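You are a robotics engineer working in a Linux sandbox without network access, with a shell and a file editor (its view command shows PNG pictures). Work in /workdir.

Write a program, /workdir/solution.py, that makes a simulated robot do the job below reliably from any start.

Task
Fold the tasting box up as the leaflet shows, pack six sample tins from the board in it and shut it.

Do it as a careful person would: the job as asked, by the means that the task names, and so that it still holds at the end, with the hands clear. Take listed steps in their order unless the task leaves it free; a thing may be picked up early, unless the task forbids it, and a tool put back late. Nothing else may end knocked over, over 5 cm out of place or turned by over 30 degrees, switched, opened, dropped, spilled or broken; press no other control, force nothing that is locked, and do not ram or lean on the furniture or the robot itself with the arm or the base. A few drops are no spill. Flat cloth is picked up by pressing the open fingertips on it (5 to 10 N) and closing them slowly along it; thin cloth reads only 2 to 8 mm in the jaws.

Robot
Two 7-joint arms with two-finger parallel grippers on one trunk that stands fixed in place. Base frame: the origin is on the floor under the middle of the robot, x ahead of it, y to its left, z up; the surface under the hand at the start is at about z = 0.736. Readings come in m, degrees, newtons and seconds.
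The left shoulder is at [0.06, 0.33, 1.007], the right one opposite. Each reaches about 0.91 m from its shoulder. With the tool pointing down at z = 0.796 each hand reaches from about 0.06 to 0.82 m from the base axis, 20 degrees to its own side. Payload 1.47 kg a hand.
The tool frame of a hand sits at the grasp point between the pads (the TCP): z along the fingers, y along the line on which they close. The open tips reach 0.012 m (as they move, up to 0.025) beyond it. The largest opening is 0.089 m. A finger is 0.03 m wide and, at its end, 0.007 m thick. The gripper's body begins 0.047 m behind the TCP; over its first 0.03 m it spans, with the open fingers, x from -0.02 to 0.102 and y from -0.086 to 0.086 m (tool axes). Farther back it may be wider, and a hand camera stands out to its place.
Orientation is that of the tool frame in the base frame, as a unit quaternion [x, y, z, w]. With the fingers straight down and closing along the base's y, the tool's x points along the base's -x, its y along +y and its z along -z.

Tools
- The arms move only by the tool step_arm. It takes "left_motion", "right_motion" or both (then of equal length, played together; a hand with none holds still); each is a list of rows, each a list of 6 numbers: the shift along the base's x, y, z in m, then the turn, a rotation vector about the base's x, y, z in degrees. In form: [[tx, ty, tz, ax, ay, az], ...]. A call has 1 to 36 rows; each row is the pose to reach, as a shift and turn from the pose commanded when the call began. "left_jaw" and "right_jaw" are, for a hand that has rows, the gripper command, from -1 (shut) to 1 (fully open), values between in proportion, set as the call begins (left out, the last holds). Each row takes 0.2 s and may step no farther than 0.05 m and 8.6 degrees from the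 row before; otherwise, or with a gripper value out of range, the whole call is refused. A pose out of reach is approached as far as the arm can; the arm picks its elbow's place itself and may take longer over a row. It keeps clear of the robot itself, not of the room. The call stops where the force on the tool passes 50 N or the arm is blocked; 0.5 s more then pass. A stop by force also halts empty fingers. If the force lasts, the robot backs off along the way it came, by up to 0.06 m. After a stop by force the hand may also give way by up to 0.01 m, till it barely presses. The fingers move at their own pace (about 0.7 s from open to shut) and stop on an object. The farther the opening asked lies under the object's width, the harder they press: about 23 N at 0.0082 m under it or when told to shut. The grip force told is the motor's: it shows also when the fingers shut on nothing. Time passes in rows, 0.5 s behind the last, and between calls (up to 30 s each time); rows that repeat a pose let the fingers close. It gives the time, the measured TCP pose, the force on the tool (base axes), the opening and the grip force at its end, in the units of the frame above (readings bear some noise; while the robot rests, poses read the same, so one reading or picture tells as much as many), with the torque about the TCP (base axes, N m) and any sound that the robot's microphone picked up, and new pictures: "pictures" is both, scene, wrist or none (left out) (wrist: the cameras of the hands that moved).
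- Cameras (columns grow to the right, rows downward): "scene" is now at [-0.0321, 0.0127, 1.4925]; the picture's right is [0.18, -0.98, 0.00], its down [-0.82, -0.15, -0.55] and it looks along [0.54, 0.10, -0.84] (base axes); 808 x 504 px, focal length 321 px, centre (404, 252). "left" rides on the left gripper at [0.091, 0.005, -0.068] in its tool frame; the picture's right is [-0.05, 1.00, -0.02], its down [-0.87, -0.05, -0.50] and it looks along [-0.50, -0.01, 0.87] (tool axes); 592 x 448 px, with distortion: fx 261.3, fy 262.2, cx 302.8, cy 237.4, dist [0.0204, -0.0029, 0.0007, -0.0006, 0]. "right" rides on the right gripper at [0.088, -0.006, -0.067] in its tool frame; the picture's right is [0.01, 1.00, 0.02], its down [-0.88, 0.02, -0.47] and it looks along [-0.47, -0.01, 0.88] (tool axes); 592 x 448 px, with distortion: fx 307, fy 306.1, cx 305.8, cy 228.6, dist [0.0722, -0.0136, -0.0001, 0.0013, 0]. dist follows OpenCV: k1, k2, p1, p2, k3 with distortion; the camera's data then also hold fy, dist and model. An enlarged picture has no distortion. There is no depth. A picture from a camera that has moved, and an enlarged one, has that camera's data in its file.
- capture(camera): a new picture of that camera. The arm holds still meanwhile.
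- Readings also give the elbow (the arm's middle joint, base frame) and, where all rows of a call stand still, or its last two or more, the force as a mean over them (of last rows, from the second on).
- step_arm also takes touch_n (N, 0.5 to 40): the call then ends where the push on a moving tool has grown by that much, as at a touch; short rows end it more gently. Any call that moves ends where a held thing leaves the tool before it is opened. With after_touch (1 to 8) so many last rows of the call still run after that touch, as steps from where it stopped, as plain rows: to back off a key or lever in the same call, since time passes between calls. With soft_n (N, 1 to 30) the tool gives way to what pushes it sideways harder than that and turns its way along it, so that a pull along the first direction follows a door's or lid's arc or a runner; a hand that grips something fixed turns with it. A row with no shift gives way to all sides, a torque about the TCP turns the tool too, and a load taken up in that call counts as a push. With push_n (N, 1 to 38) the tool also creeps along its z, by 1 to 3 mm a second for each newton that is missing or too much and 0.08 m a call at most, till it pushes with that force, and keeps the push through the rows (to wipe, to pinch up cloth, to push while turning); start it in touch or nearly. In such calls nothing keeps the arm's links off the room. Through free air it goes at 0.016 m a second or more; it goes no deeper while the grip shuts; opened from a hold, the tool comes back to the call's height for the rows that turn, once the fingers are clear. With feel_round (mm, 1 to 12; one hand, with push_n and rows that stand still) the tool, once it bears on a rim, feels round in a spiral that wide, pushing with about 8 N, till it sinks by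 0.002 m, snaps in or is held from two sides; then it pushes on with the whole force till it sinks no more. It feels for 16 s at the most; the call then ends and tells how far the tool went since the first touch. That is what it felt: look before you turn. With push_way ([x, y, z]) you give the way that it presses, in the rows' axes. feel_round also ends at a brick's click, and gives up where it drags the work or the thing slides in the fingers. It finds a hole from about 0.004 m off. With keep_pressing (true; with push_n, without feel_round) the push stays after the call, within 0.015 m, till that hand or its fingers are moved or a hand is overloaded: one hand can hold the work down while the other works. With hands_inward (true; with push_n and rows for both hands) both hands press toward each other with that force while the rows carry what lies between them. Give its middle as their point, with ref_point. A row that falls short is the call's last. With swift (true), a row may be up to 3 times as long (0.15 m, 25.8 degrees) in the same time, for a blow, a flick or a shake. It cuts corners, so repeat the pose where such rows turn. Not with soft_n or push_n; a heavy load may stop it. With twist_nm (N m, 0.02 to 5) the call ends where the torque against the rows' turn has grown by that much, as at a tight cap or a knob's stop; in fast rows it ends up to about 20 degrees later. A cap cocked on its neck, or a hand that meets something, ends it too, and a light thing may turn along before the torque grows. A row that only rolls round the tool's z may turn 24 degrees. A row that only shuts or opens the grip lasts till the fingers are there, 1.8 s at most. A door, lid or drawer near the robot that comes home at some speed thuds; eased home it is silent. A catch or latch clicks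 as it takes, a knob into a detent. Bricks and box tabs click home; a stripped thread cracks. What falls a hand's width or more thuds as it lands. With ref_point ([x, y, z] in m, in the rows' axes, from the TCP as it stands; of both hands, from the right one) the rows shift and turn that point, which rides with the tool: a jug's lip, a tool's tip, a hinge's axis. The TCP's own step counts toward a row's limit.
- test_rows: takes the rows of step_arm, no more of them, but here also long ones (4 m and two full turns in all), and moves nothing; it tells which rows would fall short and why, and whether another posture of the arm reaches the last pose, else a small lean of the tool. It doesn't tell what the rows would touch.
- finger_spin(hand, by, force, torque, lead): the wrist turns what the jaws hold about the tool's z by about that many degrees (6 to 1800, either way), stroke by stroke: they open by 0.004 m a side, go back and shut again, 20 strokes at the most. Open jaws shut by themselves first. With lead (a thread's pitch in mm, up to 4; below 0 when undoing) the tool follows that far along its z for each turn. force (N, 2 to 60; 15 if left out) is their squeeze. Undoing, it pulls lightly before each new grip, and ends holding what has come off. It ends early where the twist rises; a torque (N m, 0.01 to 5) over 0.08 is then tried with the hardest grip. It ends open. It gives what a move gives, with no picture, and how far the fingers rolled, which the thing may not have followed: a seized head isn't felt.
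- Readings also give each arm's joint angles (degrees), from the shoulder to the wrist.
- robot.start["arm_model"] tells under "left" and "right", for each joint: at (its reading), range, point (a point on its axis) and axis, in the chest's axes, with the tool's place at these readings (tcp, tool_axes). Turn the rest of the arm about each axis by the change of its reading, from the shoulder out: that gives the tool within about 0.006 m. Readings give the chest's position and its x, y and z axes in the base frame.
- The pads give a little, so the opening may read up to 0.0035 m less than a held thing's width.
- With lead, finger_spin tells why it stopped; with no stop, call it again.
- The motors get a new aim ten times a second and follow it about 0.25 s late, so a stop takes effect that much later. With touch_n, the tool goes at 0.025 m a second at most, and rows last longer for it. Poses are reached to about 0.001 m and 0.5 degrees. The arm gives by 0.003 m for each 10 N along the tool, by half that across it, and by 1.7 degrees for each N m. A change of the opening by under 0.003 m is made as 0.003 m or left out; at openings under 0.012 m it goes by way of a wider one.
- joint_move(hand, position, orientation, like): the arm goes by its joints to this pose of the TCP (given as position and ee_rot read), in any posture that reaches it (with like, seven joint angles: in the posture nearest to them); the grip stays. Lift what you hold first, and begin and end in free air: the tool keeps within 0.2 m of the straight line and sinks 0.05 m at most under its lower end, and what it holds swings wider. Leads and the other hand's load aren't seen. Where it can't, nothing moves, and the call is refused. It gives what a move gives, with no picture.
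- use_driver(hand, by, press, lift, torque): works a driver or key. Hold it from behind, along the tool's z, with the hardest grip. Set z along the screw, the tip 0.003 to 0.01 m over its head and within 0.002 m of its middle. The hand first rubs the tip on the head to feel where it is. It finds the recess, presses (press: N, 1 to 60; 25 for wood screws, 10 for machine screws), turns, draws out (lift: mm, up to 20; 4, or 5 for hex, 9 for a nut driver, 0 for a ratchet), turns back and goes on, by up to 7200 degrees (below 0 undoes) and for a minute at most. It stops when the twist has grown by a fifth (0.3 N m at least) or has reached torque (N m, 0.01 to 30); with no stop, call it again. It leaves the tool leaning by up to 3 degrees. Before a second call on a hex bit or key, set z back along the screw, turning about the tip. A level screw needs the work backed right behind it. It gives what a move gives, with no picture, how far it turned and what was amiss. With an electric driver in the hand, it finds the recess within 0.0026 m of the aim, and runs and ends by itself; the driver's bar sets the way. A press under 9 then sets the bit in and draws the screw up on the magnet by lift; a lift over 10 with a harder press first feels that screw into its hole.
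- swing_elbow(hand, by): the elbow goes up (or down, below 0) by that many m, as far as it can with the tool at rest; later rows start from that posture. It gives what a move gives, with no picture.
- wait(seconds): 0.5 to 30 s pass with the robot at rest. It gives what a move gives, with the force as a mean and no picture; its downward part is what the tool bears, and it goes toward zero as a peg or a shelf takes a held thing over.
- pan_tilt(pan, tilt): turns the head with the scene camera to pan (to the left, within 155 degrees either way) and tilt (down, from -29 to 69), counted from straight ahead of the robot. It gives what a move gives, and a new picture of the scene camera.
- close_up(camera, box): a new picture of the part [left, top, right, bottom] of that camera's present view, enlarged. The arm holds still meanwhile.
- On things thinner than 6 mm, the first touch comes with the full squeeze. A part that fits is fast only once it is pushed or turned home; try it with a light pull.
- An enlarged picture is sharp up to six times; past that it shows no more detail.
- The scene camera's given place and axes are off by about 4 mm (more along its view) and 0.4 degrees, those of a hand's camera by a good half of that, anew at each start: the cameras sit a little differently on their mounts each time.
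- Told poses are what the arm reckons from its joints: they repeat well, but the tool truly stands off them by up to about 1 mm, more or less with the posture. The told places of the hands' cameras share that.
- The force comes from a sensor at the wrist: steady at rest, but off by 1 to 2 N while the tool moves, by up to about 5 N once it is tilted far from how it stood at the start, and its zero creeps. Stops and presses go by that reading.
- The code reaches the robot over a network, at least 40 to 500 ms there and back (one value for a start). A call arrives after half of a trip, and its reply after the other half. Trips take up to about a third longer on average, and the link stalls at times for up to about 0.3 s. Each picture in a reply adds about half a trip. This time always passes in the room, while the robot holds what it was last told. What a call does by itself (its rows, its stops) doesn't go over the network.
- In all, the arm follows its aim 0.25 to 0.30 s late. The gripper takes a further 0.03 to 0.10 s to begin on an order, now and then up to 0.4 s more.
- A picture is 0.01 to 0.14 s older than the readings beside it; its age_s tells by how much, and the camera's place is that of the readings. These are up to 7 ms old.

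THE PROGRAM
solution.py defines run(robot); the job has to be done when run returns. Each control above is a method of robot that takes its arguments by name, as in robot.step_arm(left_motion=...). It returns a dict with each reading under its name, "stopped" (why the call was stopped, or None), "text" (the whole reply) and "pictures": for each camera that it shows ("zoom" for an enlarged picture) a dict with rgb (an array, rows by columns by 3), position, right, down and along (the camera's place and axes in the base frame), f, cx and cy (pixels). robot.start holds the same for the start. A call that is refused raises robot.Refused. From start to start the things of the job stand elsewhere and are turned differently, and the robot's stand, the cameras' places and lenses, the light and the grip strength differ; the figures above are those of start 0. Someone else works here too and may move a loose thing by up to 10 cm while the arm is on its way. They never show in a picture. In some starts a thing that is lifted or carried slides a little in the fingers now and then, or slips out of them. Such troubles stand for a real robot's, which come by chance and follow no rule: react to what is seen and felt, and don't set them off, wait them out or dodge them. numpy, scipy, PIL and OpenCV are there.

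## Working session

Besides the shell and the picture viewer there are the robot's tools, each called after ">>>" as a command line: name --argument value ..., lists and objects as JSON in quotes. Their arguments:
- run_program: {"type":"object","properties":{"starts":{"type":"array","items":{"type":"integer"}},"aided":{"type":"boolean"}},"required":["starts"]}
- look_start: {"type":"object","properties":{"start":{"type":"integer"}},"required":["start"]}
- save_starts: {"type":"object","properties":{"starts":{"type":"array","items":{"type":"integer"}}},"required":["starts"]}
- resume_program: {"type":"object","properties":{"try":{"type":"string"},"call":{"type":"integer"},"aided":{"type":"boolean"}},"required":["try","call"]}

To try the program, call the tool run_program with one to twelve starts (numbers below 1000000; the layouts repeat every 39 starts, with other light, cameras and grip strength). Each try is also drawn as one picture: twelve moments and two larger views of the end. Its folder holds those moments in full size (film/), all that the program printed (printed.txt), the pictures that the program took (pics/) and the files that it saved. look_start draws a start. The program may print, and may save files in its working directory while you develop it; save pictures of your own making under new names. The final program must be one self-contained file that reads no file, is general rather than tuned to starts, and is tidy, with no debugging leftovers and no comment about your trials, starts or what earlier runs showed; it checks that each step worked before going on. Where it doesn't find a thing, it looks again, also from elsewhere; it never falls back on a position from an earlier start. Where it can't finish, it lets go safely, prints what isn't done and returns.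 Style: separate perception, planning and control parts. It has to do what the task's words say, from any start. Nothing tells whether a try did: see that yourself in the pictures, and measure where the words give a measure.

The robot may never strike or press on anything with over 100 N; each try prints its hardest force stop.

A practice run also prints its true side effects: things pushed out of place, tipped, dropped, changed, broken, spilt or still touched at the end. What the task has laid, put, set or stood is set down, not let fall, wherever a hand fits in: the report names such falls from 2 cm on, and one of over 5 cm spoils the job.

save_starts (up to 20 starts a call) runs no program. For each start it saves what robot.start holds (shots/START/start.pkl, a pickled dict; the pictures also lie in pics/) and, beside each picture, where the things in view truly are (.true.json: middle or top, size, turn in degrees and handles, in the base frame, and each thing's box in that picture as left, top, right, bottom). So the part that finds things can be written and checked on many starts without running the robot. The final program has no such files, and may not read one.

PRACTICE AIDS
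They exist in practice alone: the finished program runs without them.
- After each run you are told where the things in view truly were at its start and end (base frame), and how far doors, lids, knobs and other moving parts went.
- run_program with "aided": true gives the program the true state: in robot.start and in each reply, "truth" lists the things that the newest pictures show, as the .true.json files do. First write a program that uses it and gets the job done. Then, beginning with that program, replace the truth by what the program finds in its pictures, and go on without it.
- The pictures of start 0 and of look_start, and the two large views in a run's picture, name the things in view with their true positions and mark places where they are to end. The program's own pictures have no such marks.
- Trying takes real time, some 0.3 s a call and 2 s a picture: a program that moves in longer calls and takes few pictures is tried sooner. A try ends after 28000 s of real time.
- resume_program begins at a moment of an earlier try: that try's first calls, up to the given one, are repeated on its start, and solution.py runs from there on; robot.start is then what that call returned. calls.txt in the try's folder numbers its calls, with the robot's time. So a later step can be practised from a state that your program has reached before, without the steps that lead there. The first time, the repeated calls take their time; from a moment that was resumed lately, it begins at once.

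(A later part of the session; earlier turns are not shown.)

```bash
cd /workdir; wc -l src/*; cat src/a_geometry.py src/c_planning.py
```

```text
  228 src/a_geometry.py
  445 src/b_perception.py
  121 src/c_planning.py
  258 src/c_ways.py
  182 src/d_control.py
  530 src/e_job.py
 1764 total
"""Fold the tasting box, pack six sample tins in it and shut it.

Lengths are in mm and angles in degrees. The box frame has its origin on the table under the
middle of the box's floor, U toward the lid, V to the left of U and Z up.
"""
import re
from collections import namedtuple
from contextlib import suppress
from itertools import product

import cv2
import numpy as np
from scipy import ndimage, optimize
from scipy.spatial.transform import Rotation

# ======================================================================================
# Geometry
# ======================================================================================

U, V, Z = np.eye(3)
Pose = namedtuple("Pose", "p R")


class Failure(Exception):
    """A step of the job did not work."""


def sin(angle):
    return np.sin(np.radians(angle))


def cos(angle):
    return np.cos(np.radians(angle))


def bearing(vector):
    return np.degrees(np.arctan2(vector[1], vector[0]))


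def wrap(angle):
    return (angle + 180) % 360 - 180


def unit(vector):
    return np.asarray(vector, float) / np.linalg.norm(vector)


def apart(a, b):
    """The distance between two points, seen from above."""
    return np.linalg.norm(np.subtract(a[:2], b[:2]))


def rotation(vector):
    return cv2.Rodrigues(np.radians(np.asarray(vector, float)))[0]


def turn(axis, angle):
    return rotation(unit(axis) * angle)


def turn_between(R0, R1):
    return Rotation.from_matrix(R1 @ R0.T).as_rotvec(degrees=True)


def sweep(first, last, step):
    """Evenly spaced values from first to last, at most step apart."""
    return np.linspace(first, last, int(np.ceil(abs(last - first) / step)) + 1)


def attitude(camera, toward=U, lean=0):
    """Fingers down with the hand camera on the given side, the wrist then leant toward a side."""
    x = unit(camera)
    return turn(np.cross(Z, toward), lean) @ np.column_stack([x, np.cross(-Z, x), -Z])


class Frame:
    """An upright frame on the table."""

    def __init__(self, origin, yaw):
        self.origin, self.yaw, self.R = np.array(origin, float), yaw, turn(Z, yaw)

    def world(self, points):
        return self.origin + np.asarray(points, float) @ self.R.T

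    def local(self, points):
        return (np.asarray(points, float) - self.origin) @ self.R

    def pose(self, pose):
        return Pose(self.world(pose.p), self.R @ pose.R)

    def where(self, pose, spot=(0, 0, 0)):
        return self.local(pose.p + pose.R @ np.asarray(spot, float))


OPEN = 89.0


def tip_reach(gap):
    """How far the fingertips stand beyond the tool centre point at this opening."""
    return np.sqrt(55 ** 2 - (gap / 2 - 9) ** 2) - 30


def finger_points(gap):
    """Corner points of both fingers in the tool frame."""
    tip, half = tip_reach(gap), gap / 2
    corners = [(15, half, tip), (15, half + 6, tip), (8, half + 12.7, tip - 8),
               (15, half + 6, tip - 24), (8, half + 12.7, tip - 24)]
    return np.array([(x * a, y * b, z) for x, y, z in corners for a in (1, -1) for b in (1, -1)])


def lowest_spot(R, gap):
    points = finger_points(gap)
    height = (points @ R.T)[:, 2]
    return points[height < height.min() + 0.3].mean(0)


def pad_spot(R, side, gap):
    """The lower edge of the pad of the finger that is on the given side."""
    return np.array([0, np.sign(R[:, 1] @ side) * gap / 2, tip_reach(gap)])


class Flap:
    """A flap that lies flat at first: a point of its crease, the way it points and its length."""

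    def __init__(self, u, v, out, length):
        self.crease, self.out, self.length = np.array([u, v, CARD / 2]), out, length

    def ray(self, angle):
        return self.out * cos(angle) + Z * sin(angle)


CARD = 3.0
SIDES = {1: "left", -1: "right"}
Panel = namedtuple("Panel", "parent axis outline")


def mirrored(*half):
    return [*half, *[(u, -v) for u, v in reversed(half)]]


def cut_blank():
    """The panels of the flat blank, parents first. Each outline begins on the panel's crease."""
    panels = {
        "floor": (None, U, mirrored((-69, 86.5), (69, 86.5))),
        "front wall": ("floor", -U, mirrored((-69, 87.5), (-117.3, 87.5))),
        "rim": ("front wall", -U, mirrored((-117.3, 85), (-123.6, 85))),
        "inner wall": ("rim", -U, mirrored((-123.6, 84), (-169, 80.5))),
        "back wall": ("floor", U, mirrored((69, 87.5), (117.3, 87.5))),
        "lid": ("back wall", U, mirrored((117.3, 82.3), (246.3, 82.3))),
        "tuck": ("lid", U, mirrored((245, 77.5), (286, 66))),
    }
    for sign, side in SIDES.items():
        pieces = {
            "side": ("floor", sign * V, [(-65.5, 86.5), (-65.5, 134.7), (65.5, 134.7), (65.5, 86.5)]),
            "front ear": (f"{side} side", -U, [(-65.5, 89), (-65.5, 132.5), (-104, 132.5), (-124.7, 122), (-124.7, 89)]),
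            "back ear": (f"{side} side", U, [(65.5, 89), (65.5, 132.5), (102.5, 132.5), (122, 122), (122, 89)]),
            "tab": ("inner wall", -U, [(-168.5, 32), (-172, 33), (-172, 62), (-168.5, 63)]),
            "wing": ("lid", sign * V, [(123.5, 82.3), (135, 100), (149, 112), (167, 121.7), (224.5, 121.7), (239, 82.3)]),
        }
        for name, (parent, out, outline) in pieces.items():
            panels[f"{side} {name}"] = (parent, out, [(u, sign * v) for u, v in outline])
    return {name: Panel(parent, np.cross(out, Z), np.array([(u, v, CARD / 2) for u, v in outline]))
            for name, (parent, out, outline) in panels.items()}


PANELS = cut_blank()


FRONT_STATES = {state: dict(zip(("front wall", "rim", "inner wall"), angles)) for state, angles in {
    "flat": (0, 0, 0), "creased": (41, 6, 15), "curled": (51, 52, 66), "down": (90, 90, 90)}.items()}
LID_STATES = {state: dict(zip(("back wall", "lid"), angles)) for state, angles in {
    "flat": (0, 0), "lifted": (24, 0), "raised": (43, 0), "sprung": (50, 40), "ajar": (85, 70), "shut": (88, 92)}.items()}


class Box(Frame):
    """Where the box is, how far each panel is folded against its parent, and which panels can still swing."""

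    def __init__(self, origin, yaw, folds=None, loose=()):
        super().__init__(origin, yaw)
        self.folds, self.loose = folds or dict.fromkeys(PANELS, 0.0), sorted(loose)

    def at(self, origin, yaw):
        return Box(origin, yaw, self.folds, self.loose)

    def moved(self, x, y, yaw):
        return self.at(self.origin + (x, y, 0), self.yaw + yaw)

    def bent(self, folds):
        return Box(self.origin, self.yaw, {**self.folds, **folds}, {*self.loose, *folds})

    def squared(self, names):
        return Box(self.origin, self.yaw, {**self.folds, **dict.fromkeys(names, 90.0)}, set(self.loose) - set(names))

    @property
    def level(self):
        return self.origin[2]

    @property
    def has_tray(self):
        return self.folds["inner wall"] > 80

    def beyond_walls(self, points):
        """How far points lie outside the line of the walls, seen from above; negative inside the box."""
        return (np.abs(self.local(points)[..., :2]) - (66, 86.5)).max(-1)

    def holds(self, point):
        return self.beyond_walls(point) < 0

    def has_room_at(self, point):
        """Whether a tin that stands there is inside and clear of the lid's flaps."""
        u, v, _ = self.local(point)
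        return -33 < u < 46 and abs(v) < 59

    def panel_poses(self):
        """For each panel, the motion that takes it from the flat blank to its place in the room."""
        poses = {None: Pose(self.origin, self.R)}
        for name, panel in PANELS.items():
            parent, crease = poses[panel.parent], panel.outline[0]
            R = parent.R @ rotation(panel.axis * self.folds[name])
            poses[name] = Pose(parent.p + (parent.R - R) @ crease, R)
        return [poses[name] for name in PANELS]

    def slabs(self):
        """The corners of each panel, on both of its faces."""
        return [p + np.vstack([panel.outline - Z * CARD / 2, panel.outline + Z * CARD / 2]) @ R.T
                for panel, (p, R) in zip(PANELS.values(), self.panel_poses())]


# ======================================================================================
# Planning: where the box is to lie
# ======================================================================================

SHOULDERS = {1: np.array([60, 330, 1007.0]), -1: np.array([60, -330, 1007.0])}
WRIST_REACH = 700
WRIST_NEAREST_X = 235

Needs = namedtuple("Needs", "left_wrist right_wrist clear supported")


def border(*corners):
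    """Closely spaced points round a polygon."""
    corners = np.array(corners, float)
    return np.vstack([np.linspace(a, b, int(np.linalg.norm(b - a) / 25) + 1, endpoint=False)
                      for a, b in zip(corners, np.roll(corners, -1, 0))])


BLANK_RIM = border(*mirrored((-172, 82), (-124, 134), (224, 122), (286, 66)))
TRAY_RIM = border(*mirrored((-71, 88), (123, 88), (150, 122), (224, 122), (286, 66)))

TRAY_WORK = Needs(left_wrist=mirrored((12, 198), (215, 120)),
                  right_wrist=[(-52, 10), *mirrored((-165, 125), (-230, 120))],
                  clear=np.vstack([BLANK_RIM, BLANK_RIM / 2, border((-197, -20), (-197, 50)), border((-40, -180), (110, -180))]),
                  supported=[(12, 145), (-185, 35), (200, 60)])
LID_WORK = Needs(left_wrist=mirrored((197, 185), (350, 25)),
                 right_wrist=mirrored((31, 40)),
                 clear=np.vstack([TRAY_RIM, TRAY_RIM / 2, border((-95, -45), (-95, 25)), border((150, -170), (300, -170))]),
                 supported=[(197, 132), (-60, 75), (300, 25)])


def spread(poses, points):
    """Points of the box frame for each of many (x, y, yaw) poses of the box."""
    places = (poses[:, :2] @ (1, 1j))[:, None] + np.exp(1j * np.radians(poses[:, 2:])) * (np.asarray(points) @ (1, 1j))
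    return np.stack([places.real, places.imag], -1)


def reach_margin(wrists, side):
    spare = WRIST_REACH - np.linalg.norm(wrists - SHOULDERS[side][:2], axis=-1)
    return np.minimum(spare, wrists[..., 0] - WRIST_NEAREST_X)


def margins(poses, needs, table):
    """For each pose of the box, the least room to spare while the work is done there."""
    return np.nan_to_num(np.hstack([reach_margin(spread(poses, needs.left_wrist), 1),
                                    reach_margin(spread(poses, needs.right_wrist), -1),
                                    TABLE.at(table.clear, spread(poses, needs.clear)),
                                    TABLE.at(table.inside, spread(poses, needs.supported))]), nan=-999).min(1)


def better_place(box, needs, table, slack):
    """The (x, y, yaw) to which the box should go for the work, or None if that gains no more than the slack."""
    poses = np.vstack([[*box.origin[:2], box.yaw], np.mgrid[380:640:6, 0:420:6, 55:101:5].reshape(3, -1).T])
    margin = np.concatenate([margins(part, needs, table) for part in np.array_split(poses, 8)])
    merit = np.minimum(margin, 25) - 0.2 * np.abs(poses[:, 2] - 85) - 0.01 * np.linalg.norm(poses[:, :2] - (480, 130), axis=1)
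    best = merit[1:].argmax() + 1
    if margin[best] < -25:
        raise Failure("there is no room to work on the box")
    return None if 52 < box.yaw < 103 and margin[0] > min(margin[best], 18) - slack else poses[best]


class Grip(namedtuple("Grip", "side spot may_lean")):
    """Where a hand takes hold to slide the box."""

    def lean(self, distance):
        """How far the hand leans toward its shoulder at this distance from it: for reach, yet with the wrist bent."""
        return np.interp(distance, [230, 780], [-18, 33]) * self.may_lean


DRAG_SPOTS = {-1: {"floor": (0, 0), "inner wall": (-138, 0), "left front ear": (-92, 78), "right front ear": (-92, -78)},
              1: {"tuck": (258, 0), "left wing": (203, 85), "right wing": (203, -85), "left back ear": (90, 85)}}

Slide = namedtuple("Slide", "grips frames cost")


def distance_to_arm(points, wrists, side):
    arm, points = wrists - SHOULDERS[side][:2], points - SHOULDERS[side][:2]
    share = np.clip((points * arm).sum(1) / (arm * arm).sum(1), 0, 1)
    return np.linalg.norm(points - share[:, None] * arm, axis=1)


def plan_slide(box, goal, grips, table):
    """How the box gets to the goal clear of other things, with the grips in reach and the arms apart."""
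    start = np.array([*box.origin[:2], box.yaw])
    rim = TRAY_RIM if box.has_tray else BLANK_RIM

    def poses(detour):
        corners = [start, start + (*detour[:2], 0), goal + (*detour[2:], 0), goal]
        return np.vstack([np.linspace(a, b, count + 1)[1:] for a, b, count in zip(corners, corners[1:], (3, 20, 3))])

    def cost(detour):
        path, wrists = poses(detour), {}
        outline = spread(path, rim)
        spare = [TABLE.at(table.clear, outline).min(1) - 25, TABLE.at(table.inside, outline).min(1) + 50,
                 outline[..., 0].min(1) - 190]
        for grip in grips:
            tip = spread(path, [grip.spot])[:, 0]
            away = tip - SHOULDERS[grip.side][:2]
            distance = np.linalg.norm(away, axis=1, keepdims=True)
            wrists[grip.side] = tip - 272 * sin(grip.lean(distance)) * away / distance
            spare += [2 * (reach_margin(wrists[grip.side], grip.side) - 15), 2 * (TABLE.at(table.inside, tip) - 40)]
        spare += [distance_to_arm(wrists[-side], wrists[side], side) - 180 for side in wrists if -side in wrists]
        return (np.minimum(np.nan_to_num(spare, nan=-200), 0) ** 2).sum() + 0.02 * detour @ detour

    detour = np.zeros(4)
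    if np.linalg.norm((goal - start) * (1, 1, 4)) > 60:
        detour = optimize.minimize(cost, detour, method="Powell", options={"direc": 20 * np.eye(4), "xtol": 0.05, "ftol": 0.01}).x
    path = np.vstack([start, poses(detour)])
    gone = np.append(0, np.linalg.norm(np.diff(path, axis=0) * (1, 1, 4), axis=1).cumsum())
    path = np.transpose([np.interp(sweep(0, gone[-1], 16), gone, values) for values in path.T])
    return Slide(grips, [Frame((x, y, box.level), yaw) for x, y, yaw in path], cost(detour))


def plan_drag(box, goal, table):
    """A slide with both hands on panels that lie flat. Small panels far apart turn the blank best."""
    flat = [name for name, slab in zip(PANELS, box.slabs()) if slab[:, 2].max() < box.level + 8]
    choices = [[Grip(side, spot, True) for name, spot in DRAG_SPOTS[side].items() if name in flat] for side in (-1, 1)]
    return min((plan_slide(box, goal, grips, table) for grips in product(*choices)),
               key=lambda slide: slide.cost - 10 * np.linalg.norm(np.subtract(*[grip.spot for grip in slide.grips])))
```

```bash
cd /workdir; cat src/c_ways.py src/d_control.py
```

```text
# ======================================================================================
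# Planning: the hands' ways, in the box frame
# ======================================================================================

SHUT_TIP = np.array([0, 0, tip_reach(0)])
EDGE_GAP, HOOK_GAP, ROLL_GAP, LOCK_GAP, STRADDLE_GAP = 58, 34, 52, 40, 70
FRONT_V = 10
FRONT_WALL, BACK_WALL = Flap(-69, FRONT_V, -U, 48.3), Flap(69, 0, U, 48.3)
LID_LENGTH = 127.7


def placed(point, R, spot=SHUT_TIP):
    """The tool pose with attitude R that puts a spot of the tool on a point."""
    return Pose(np.asarray(point, float) - R @ spot, R)


def raised(pose, height):
    return Pose(pose.p + height * Z, pose.R)


def against(point, way, R, off=0):
    """Shut fingers that push the given way on the card at a point of its middle plane."""
    reach = ((finger_points(0) - SHUT_TIP) @ R.T @ way).max()
    return placed(point - way * (reach + CARD / 2 + off), R)


def standby_pose(box, side):
    return placed(np.array((40, 340, 130) if side > 0 else (20, -260, 130)) @ box.R, attitude(-V))


def hold_pose(side, u, v, lean):
    """Shut fingers on the flat card, with the hand leant toward its own end of the box."""
    R = attitude(V if v > 0 else -V, side * U, lean)
    return placed((u, v, CARD), R, lowest_spot(R, 0))


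def drag_pose(frame, grip):
    """Shut fingers on the flat card, with the hand leant toward its shoulder."""
    point = np.array([*grip.spot, CARD])
    away = (point - frame.local(SHOULDERS[grip.side])) * (1, 1, 0)
    R = attitude(away, -away, grip.lean(np.linalg.norm(away)))
    return placed(point, R, lowest_spot(R, 0))


def pinch_pose(v):
    """The fingers on both sides of the finished front wall."""
    return placed((-66, v, 16), attitude(-V))


def hook_attitude(flap, lean):
    return attitude(U if abs(flap.out @ V) > 0.5 else -V, flap.out, lean)


def edge_pose(flap, angle, depth, height):
    """The outer finger's pad pressed on a flap's cut edge, its tip this high over the table at angle 0.

    The arm gives far more across than upward, so the depth is taken almost level.
    """
    R = hook_attitude(flap, 4)
    point = flap.crease + flap.length * flap.ray(angle) - depth * flap.ray(angle / 3) + (height - 1) * flap.ray(angle + 90)
    return placed(point, R, pad_spot(R, flap.out, EDGE_GAP))


def push_pose(flap, angle, lean, depth=0):
    """The outer finger's pad behind a raised flap, reaching a little way past its edge."""
    R = hook_attitude(flap, lean)
    point = (flap.crease + (flap.length - depth) * flap.ray(angle) + CARD / 2 * flap.ray(angle - 90)
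             - 10 * flap.ray(max(angle, 90 - lean)))
    return placed(point, R, pad_spot(R, flap.out, HOOK_GAP))


def rest_angle(peak):
    """Where a crease springs back to."""
    return 0.57 * (peak - 13)


def bend_way(flap, peak):
    """Down behind a flap that was lifted and let go, staying clear of the table, and over with it to the peak."""
    low = np.degrees(np.arcsin(13.6 / flap.length))
    catch = [(40, -18), (low + 8, -12), (low, -8), (low, -3), (low, 1), (low + 2, 3)]
    return ([push_pose(flap, angle, 16, depth) for angle, depth in catch]
            + [push_pose(flap, a, np.interp(a, [20, 50, 120], [16, 8, 4]), np.interp(a, [50, 90], [4, 0]))
               for a in sweep(low + 7, peak, 8)])


def ease_way(flap, peak):
    """Back with the flap from its peak, and off it."""
    end = rest_angle(peak) - 14
    return [push_pose(flap, a, 4, np.interp(a, [end, end + 40], [-14, 0])) for a in sweep(peak - 15, end, 18)]


def ear_pose(sign, end, angle):
    """Shut fingers behind an ear. They push low down, or the side would tilt and jam the ear on the floor."""
    crease = np.array([65.5 * end, 86.5 * sign, 11 if end > 0 else 14])
    ray, way = (end * U * cos(a) - sign * V * sin(a) for a in (angle, angle + 90))
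    return against(crease + 45 * ray, way, attitude(U, end * U, 15 if end > 0 else 27))


def nudge_way(sign):
    """Shut fingers set a side exactly upright."""
    steps = [(108, 64), (108, 34), (98, 34), (92, 34), (88, 34), (84.5, 34), (84.5, 34), (84.5, 34), (98, 34)]
    R = attitude(U, (10 if sign > 0 else -2) * V - 30 * U, 31)
    return [against(np.array([-35, sign * v, z]), -sign * V, R) for v, z in steps]


def front_up_way():
    """Behind the lifted front flap, up with all of it to crease the front wall, and back."""
    flap = Flap(-69, FRONT_V, -U, 98)
    steps = [(26, 10, -7), (16, 18, -17), (8.8, 18, -12), (8.8, 18, -4), (8.8, 18, 1), (9.5, 18, 4),
             *[(a, np.interp(a, [20, 60, 90], [18, 6, 14]), 5) for a in sweep(11, 104, 6)]]
    back = [*[(a, np.interp(a, [60, 90], [0, 14]), 3) for a in sweep(92, 45, 12)], (45, 0, -18)]
    return [push_pose(flap, *step) for step in steps], [push_pose(flap, *step) for step in back]


def inner_pad_pose(u, z, lean, gap):
    R = attitude(-V, -U, lean)
    return placed((u, FRONT_V, z), R, pad_spot(R, U, gap))


def roll_pose(wall, bend, lean):
    """The inner finger's pad on the end of the inner wall, which is bent against the front wall."""
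    flap, R = FRONT_WALL, attitude(-V, -U, lean)
    spot, points = pad_spot(R, U, ROLL_GAP), finger_points(ROLL_GAP)
    finger = (points[points[:, 1] * spot[1] > 0] - spot) @ R.T
    slope = max(wall + bend, 90 - lean)
    way = flap.ray(slope + 90)
    edge = flap.crease + flap.length * flap.ray(wall) + 6.3 * flap.ray(wall + bend / 2) + 45 * flap.ray(wall + bend)
    overlap = np.interp(wall + bend, [70, 110], [18, 12])
    return placed(edge - overlap * flap.ray(slope) - way * ((finger @ way).max() - 1), R, spot)


def roll_ways():
    """Raise the front wall by the end of the inner wall, then curl that over it."""
    return ([roll_pose(a, np.interp(a, [40, 60], [18, 35]), np.interp(a, [30, 85], [15, 42])) for a in sweep(30, 90, 7)],
            [roll_pose(90, bend, 42) for bend in sweep(42, 70, 8)],
            [roll_pose(90, bend, np.interp(bend, [70, 110], [42, 20])) for bend in sweep(76, 110, 8)])


def reroll_ways():
    """The outer finger raises a front wall whose inner wall is already curled over."""
    return [inner_pad_pose(u, z, 42, ROLL_GAP) for u, z in ((-85, 62), (-55, 65), (-34, 67))], roll_ways()[-1]


def wing_pose(angle):
    """The fingers on both sides of the lid's left wing, with the back wall raised by the angle."""
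    swing = turn(-V, angle)
    return placed(BACK_WALL.crease + swing @ ((178, 79.5, 21) - BACK_WALL.crease), swing @ turn(U, 4) @ attitude(-U, U, 49))


def lid_end(wall, lid):
    return BACK_WALL.crease + BACK_WALL.length * BACK_WALL.ray(wall) + LID_LENGTH * BACK_WALL.ray(wall + lid)


def lid_pose(wall, lid, along, lean=45, off=0):
    """Shut fingers on the outside of the lid, this far along it."""
    slope = max(wall + lid, 90 - lean)
    point = lid_end(wall, lid) - (LID_LENGTH - along) * BACK_WALL.ray(slope)
    return against(point, BACK_WALL.ray(slope + 90), attitude(-V, U, lean), off)


def lid_up_way(last):
    """From beyond the lid's end in under it, and up with it till the back wall stands at the last angle."""
    return ([lid_pose(20, 0, 127, off=25), lid_pose(13, 0, 127, off=15)]
            + [lid_pose(a, np.interp(a, [25, 45], [0, 9]), 105) for a in sweep(13, last, 7)])


def straddle_pose(lid, off=0):
    """One finger behind the back wall, so that the box cannot slide off, and one on the lid."""
    lean = np.interp(lid, [58, 90], [40, 25])
    R, u = attitude(-V, U, lean), 70.5 + off - STRADDLE_GAP * cos(lean)
    return placed((u, 0, 49.8 + ((69 - u) * cos(lid) + CARD / 2) / sin(lid)), R, pad_spot(R, -U, STRADDLE_GAP))


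def front_tip_pose(u, z):
    """Shut fingers, slanting in from the front, with their lower corner at this place."""
    R = attitude(-V, -U, 47)
    return placed((u, 0, z), R, lowest_spot(R, 0))


def tuck_pose(lid, tuck):
    """Shut fingers on the face of the lid's front flap, above the front wall."""
    R, hinge = attitude(-V, -U, 45), lid_end(90, lid)
    ray, way = BACK_WALL.ray(90 + lid + tuck), BACK_WALL.ray(180 + lid + tuck)
    points = finger_points(0)
    return placed(hinge + min(30, hinge[2] - 64) * ray - CARD / 2 * way, R, points[(points @ R.T @ way).argmax()] * (0, 1, 1))


# ======================================================================================
# Planning: the tins
# ======================================================================================

SLOTS = [np.array([u, v, CARD + TIN_HEIGHT / 2]) for u in (29, -25) for v in (-51, 51, 0)]
BY_WALL, BY_FACES = (tip_reach(38) - 5) * Z, (tip_reach(21) + 4) * Z


class Grasp(namedtuple("Grasp", "R spot gap")):
    """The hand's attitude in the room, the place of the tin's middle in the tool frame, and the opening before."""

    def at(self, middle):
        return placed(middle, self.R, self.spot)


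def in_reach(tin):
    return reach_margin(tin[:2], -1) > -30


def looks_round(box, place):
    """Fingertip points and camera sides, in the box frame, for looks at a place from three sides."""
    away = unit((place - SHOULDERS[-1]) * (1, 1, 0))
    point = place + 85 * Z + away * min(0, WRIST_REACH - apart(place, SHOULDERS[-1]))
    return [(box.local(point), turn(Z, yaw - box.yaw) @ away) for yaw in (-120, 0, 120)]


def emptiest(places, tins, enough):
    """The first of the places that no tin is near."""
    return max(places, key=lambda place: min([enough] + [apart(tin, place) for tin in tins]))


def plan_grasp(middle, axis, others, box, table):
    """The grasp that leaves the hand most room. With the camera on the label's side, it can also right the tin."""
    on_board = middle[2] > box.level + 17 and not box.holds(middle)
    if abs(axis[2]) > 0.95:
        ways = [turn(Z, yaw) @ U for yaw in range(-90, 90, 10)]
        grasps = [Grasp(attitude(way, way, 25 if on_board and axis[2] < 0 else 0), BY_WALL, 56) for way in ways]
    else:
        ways = [axis * (1, 1, 0), -axis * (1, 1, 0)]
        grasps = ([Grasp(attitude(way), BY_WALL + (shift, 0, 3), 56) for way in ways for shift in (0, 8, -8)]
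                  + [Grasp(attitude(np.cross(Z, way)), BY_FACES, 38) for way in ways if abs(axis[2]) < 0.4])

    def merit(grasp):
        p, R = grasp.at(middle)
        fingers, (u, v, z) = p + finger_points(grasp.gap) @ R.T, box.local(p + R @ (112, 0, -50))
        low = fingers[:, 2].min()
        room = [15, (box.beyond_walls(fingers) * np.sign(box.beyond_walls(middle))).min() - 4,
                reach_margin((p - 247 * R[:, 2])[:2], -1) + 35,
                max(abs(v) - 115, -90 - u, z - max(55, u - 50)),
                abs(wrap(bearing(R[:, 0]) - bearing(SHOULDERS[-1] - p))) - 10,
                *[apart(finger, tin) - TIN_RADIUS for finger in fingers for tin in others if tin[2] + TIN_HEIGHT / 2 > low]]
        if low < box.level + BOARD_HEIGHT and not box.holds(middle):
            room.append(TABLE.at(table.clear, fingers).min())
        return min(room) + 12 * (R[:, 0] @ axis > 0.3 and min(room) > 1) - 0.02 * abs(wrap(bearing(R[:, 0]) + 45))

    return max(grasps, key=merit)


def slot_pose(box, slot):
    """The jaws stand diagonally in the box, where there is room for them between the tins."""
    return placed(slot, box.R @ attitude(-U - V), BY_WALL)


def righting_pose(box, place, grasp, axis):
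    """Sets a fallen tin down, leaning so far that it tips onto its bottom, or else so that the next grasp can do that."""
    held = axis @ grasp.R
    R = box.R @ (attitude(-V) if abs(held[1]) > 0.7 else attitude(U, -U, 50 if held[0] > 0.3 else 0))
    x, y, z = R @ held
    return placed(place + Z * (TIN_RADIUS * np.hypot(x, y) + TIN_HEIGHT / 2 * (abs(z) - 1)), R, grasp.spot)


# ======================================================================================
# Control: the arms
# ======================================================================================

OUT_OF_REACH = "the pose is out of reach"


class Arm:
    """One arm's readings and the pose it was last sent to."""

    PARKS = {1: (540, 520, 1045), -1: (570, -380, 1045)}
    POSTURE = np.array([-20, 10, 5, 90, 0, 85, 0])

    def __init__(self, rig, side):
        self.rig, self.name, self.side, self.error = rig, SIDES[side], side, np.zeros(3)
        self.aim, self.shutting = self.pose, False

    def _read(self, key):
        return np.array(self.rig.state[f"{self.name}_{key}"], float)

    @property
    def pose(self):
        return Pose(self._read("position") * 1000 - self.error, Rotation.from_quat(self._read("ee_rot")).as_matrix())

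    @property
    def force(self):
        return self._read("ft_force")

    @property
    def gap(self):
        return float(self._read("finger_gap")) * 1000

    @property
    def tip_height(self):
        return self.pose.p[2] + (finger_points(self.gap) @ self.pose.R[2]).min()

    @property
    def laden(self):
        """Whether the fingers were shut on something as thick as a tin."""
        return self.shutting and self.gap > 15

    @property
    def joints(self):
        return self._read("joint angles")

    @property
    def twisted(self):
        """Whether the shoulder or the wrist has flipped over, which leaves it little range."""
        return self.joints[1] < 0 and abs(self.joints[0]) > 115 or abs(self.joints[4]) > 100

    def wrist(self, pose):
        return pose.p - 247 * pose.R[:, 2] - SHOULDERS[self.side]

    def solids(self):
        """Convex solids that hold the hand and the forearm."""
        def block(xs, half_width, zs):
            return np.array([(x, y, z) for x in xs for y in (-half_width, half_width) for z in zs])

        (p, R), gap = self.pose, self.gap
        hand = [np.vstack([block((-21, 21), gap / 2 + 19, (-20, 30)), block((-24, 24), 58 + 0.41 * gap, (-25, -50))]),
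                block((-64, 45), 72, (-45, -160)), block((40, 122), 35, (-50, -130)), block((-70, 70), 70, (-160, -310))]
        joint = block((-75, 75), 75, (-60, 60))
        return [p + part @ R.T for part in hand] + [np.vstack([joint + p - 247 * R[:, 2], joint + self._read("elbow") * 1000])]

    def shifted(self, shift):
        return Pose(self.aim.p + shift, self.aim.R)

    def correct(self, error):
        """Take a steady error out of the arm's readings."""
        self.error, self.aim = self.error + error, self.shifted(-error)

    def go(self, *way, gap=None, **options):
        return self.rig.move({self: way}, {} if gap is None else {self: gap}, **options)

    def rise(self, height, **options):
        """Straight up into free air, where the measured pose is the commanded one."""
        if self.aim.p[2] < height - 1:
            self.go(self.shifted(Z * (height - self.aim.p[2])), **options)
            self.aim = self.pose

    def swing(self, goal):
        """Poses to the goal that turn the hand the way round which its last joint allows."""
        def split(R):
            axis = np.cross(-Z, R[:, 2])
            size = np.linalg.norm(axis)
            tilt = axis / max(size, 1e-9) * np.arctan2(size, -R[2, 2])
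            return tilt, bearing(Rotation.from_rotvec(-tilt).apply(R[:, 0]))

        (tilt0, yaw0), (tilt1, yaw1) = split(self.aim.R), split(goal.R)
        roll = self.joints[6] * self.side - (bearing(self.wrist(goal)) - bearing(self.wrist(self.aim)))
        change = wrap(yaw1 - yaw0 + roll) - roll
        return [Pose(self.aim.p + (goal.p - self.aim.p) * k,
                     Rotation.from_rotvec(tilt0 + (tilt1 - tilt0) * k).as_matrix()
                     @ turn(Z, yaw0 + change * k) @ attitude(U))
                for k in np.linspace(0, 1, int(abs(change) / 20) + 2)[1:]]

    def fly(self, goal, gap):
        stop = self.go(*self.swing(goal), gap=gap, step=60, angle=21, swift=True)
        self.aim = self.pose
        if stop not in (None, OUT_OF_REACH):
            raise Failure(f"the {self.name} hand met something on its way")
        return stop

    def park(self, height):
        """Out of the scene camera's view, where the joints can also be sorted out with little motion."""
        goal = Pose(np.array(self.PARKS[self.side], float), attitude(U))
        if np.linalg.norm(goal.p - self.aim.p) > 10:
            self.rise(height)
            self.fly(goal, 0)
        for swivel in (0, 15, -15, 30):
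            if np.abs(self.joints - self.POSTURE).max() > 70:
                with suppress(self.rig.robot.Refused):
                    like = self.POSTURE + swivel * np.array([-1, 0, 1, 0, 0, 0, 0])
                    self.rig.take(self.rig.robot.joint_move(hand=self.name, position=(goal.p / 1000).tolist(), like=like.tolist(),
                                                            orientation=Rotation.from_matrix(goal.R).as_quat().tolist()))
                    self.aim = self.pose

    def travel(self, goal, height, gap=None):
        """Up to a safe height and across to above the goal; again from its parking place if the arm arrives twisted."""
        above = Pose(np.append(goal.p[:2], max(height, goal.p[2])), goal.R)
        self.rise(height)
        if self.fly(above, gap) or self.twisted:
            self.park(height + 60)
            if self.fly(above, gap):
                raise Failure(f"the {self.name} hand cannot reach its place")


class Rig:
    """Both arms: turns ways through poses into rows."""

    ROWS = 36

    def __init__(self, robot):
        self.robot, self.state, self.clicks = robot, robot.start, 0
        self.left, self.right = Arm(self, 1), Arm(self, -1)
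        self.arms = (self.left, self.right)

    def other(self, arm):
        return self.right if arm is self.left else self.left

    def solids(self):
        return self.left.solids() + self.right.solids()

    def take(self, reply):
        self.state = reply
        self.clicks += sum(line.count("click") for line in reply["text"].splitlines() if "heard" in line)

    def wait(self, seconds):
        self.take(self.robot.wait(seconds=seconds))

    def _rows(self, ways, step, angle):
        rows, last = {arm: [] for arm in ways}, [arm.aim for arm in ways]
        for poses in zip(*ways.values()):
            legs = [(b.p - a.p, turn_between(a.R, b.R)) for a, b in zip(last, poses)]
            size = max(max(np.linalg.norm(d) / step, np.linalg.norm(w) / angle) for d, w in legs)
            for k in np.linspace(0, 1, max(1, int(np.ceil(size - 1e-6))) + 1)[1:]:
                for arm, a, (d, w) in zip(ways, last, legs):
                    rows[arm].append(Pose(a.p + d * k, rotation(w * k) @ a.R))
            last = poses
        return rows

    def move(self, ways, gaps=None, step=40, angle=8, laden=False, patience=6, **options):
        """Move the given arms together, each through its list of poses. Gives what stopped them, if anything."""
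        rows, jaws = self._rows(ways, step, angle), {}
        for arm, gap in (gaps or {}).items():
            jaws[f"{arm.name}_jaw"], arm.shutting = float(np.clip(gap / OPEN * 2 - 1, -1, 1)), gap == 0
        motions = {f"{arm.name}_motion": [[*((q.p - arm.aim.p) / 1000).tolist(), *turn_between(arm.aim.R, q.R).tolist()]
                                          for q in poses[:self.ROWS]] for arm, poses in rows.items()}
        self.take(self.robot.step_arm(**motions, **jaws, **options))
        stop, short = self.state["stopped"], re.search(r"out of reach.*?row (\d+)", self.state["text"])
        for arm, poses in rows.items():
            arm.aim = arm.pose if stop or short else poses[:self.ROWS][-1]
        # Card that was only leaning on both fingers also stops a call when it comes free.
        freed = stop and not laden and re.search(r"row (\d+).*held thing left", stop)
        if stop and not freed:
            return stop
        done = min(int(freed[1]), len(poses) - 1) if freed else int(short[1]) if short else self.ROWS
        if done >= len(poses) or not patience:
            return OUT_OF_REACH if short else stop
        return self.move({arm: poses[done:] for arm, poses in rows.items()}, None, step, angle, laden, patience - 1, **options)
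```

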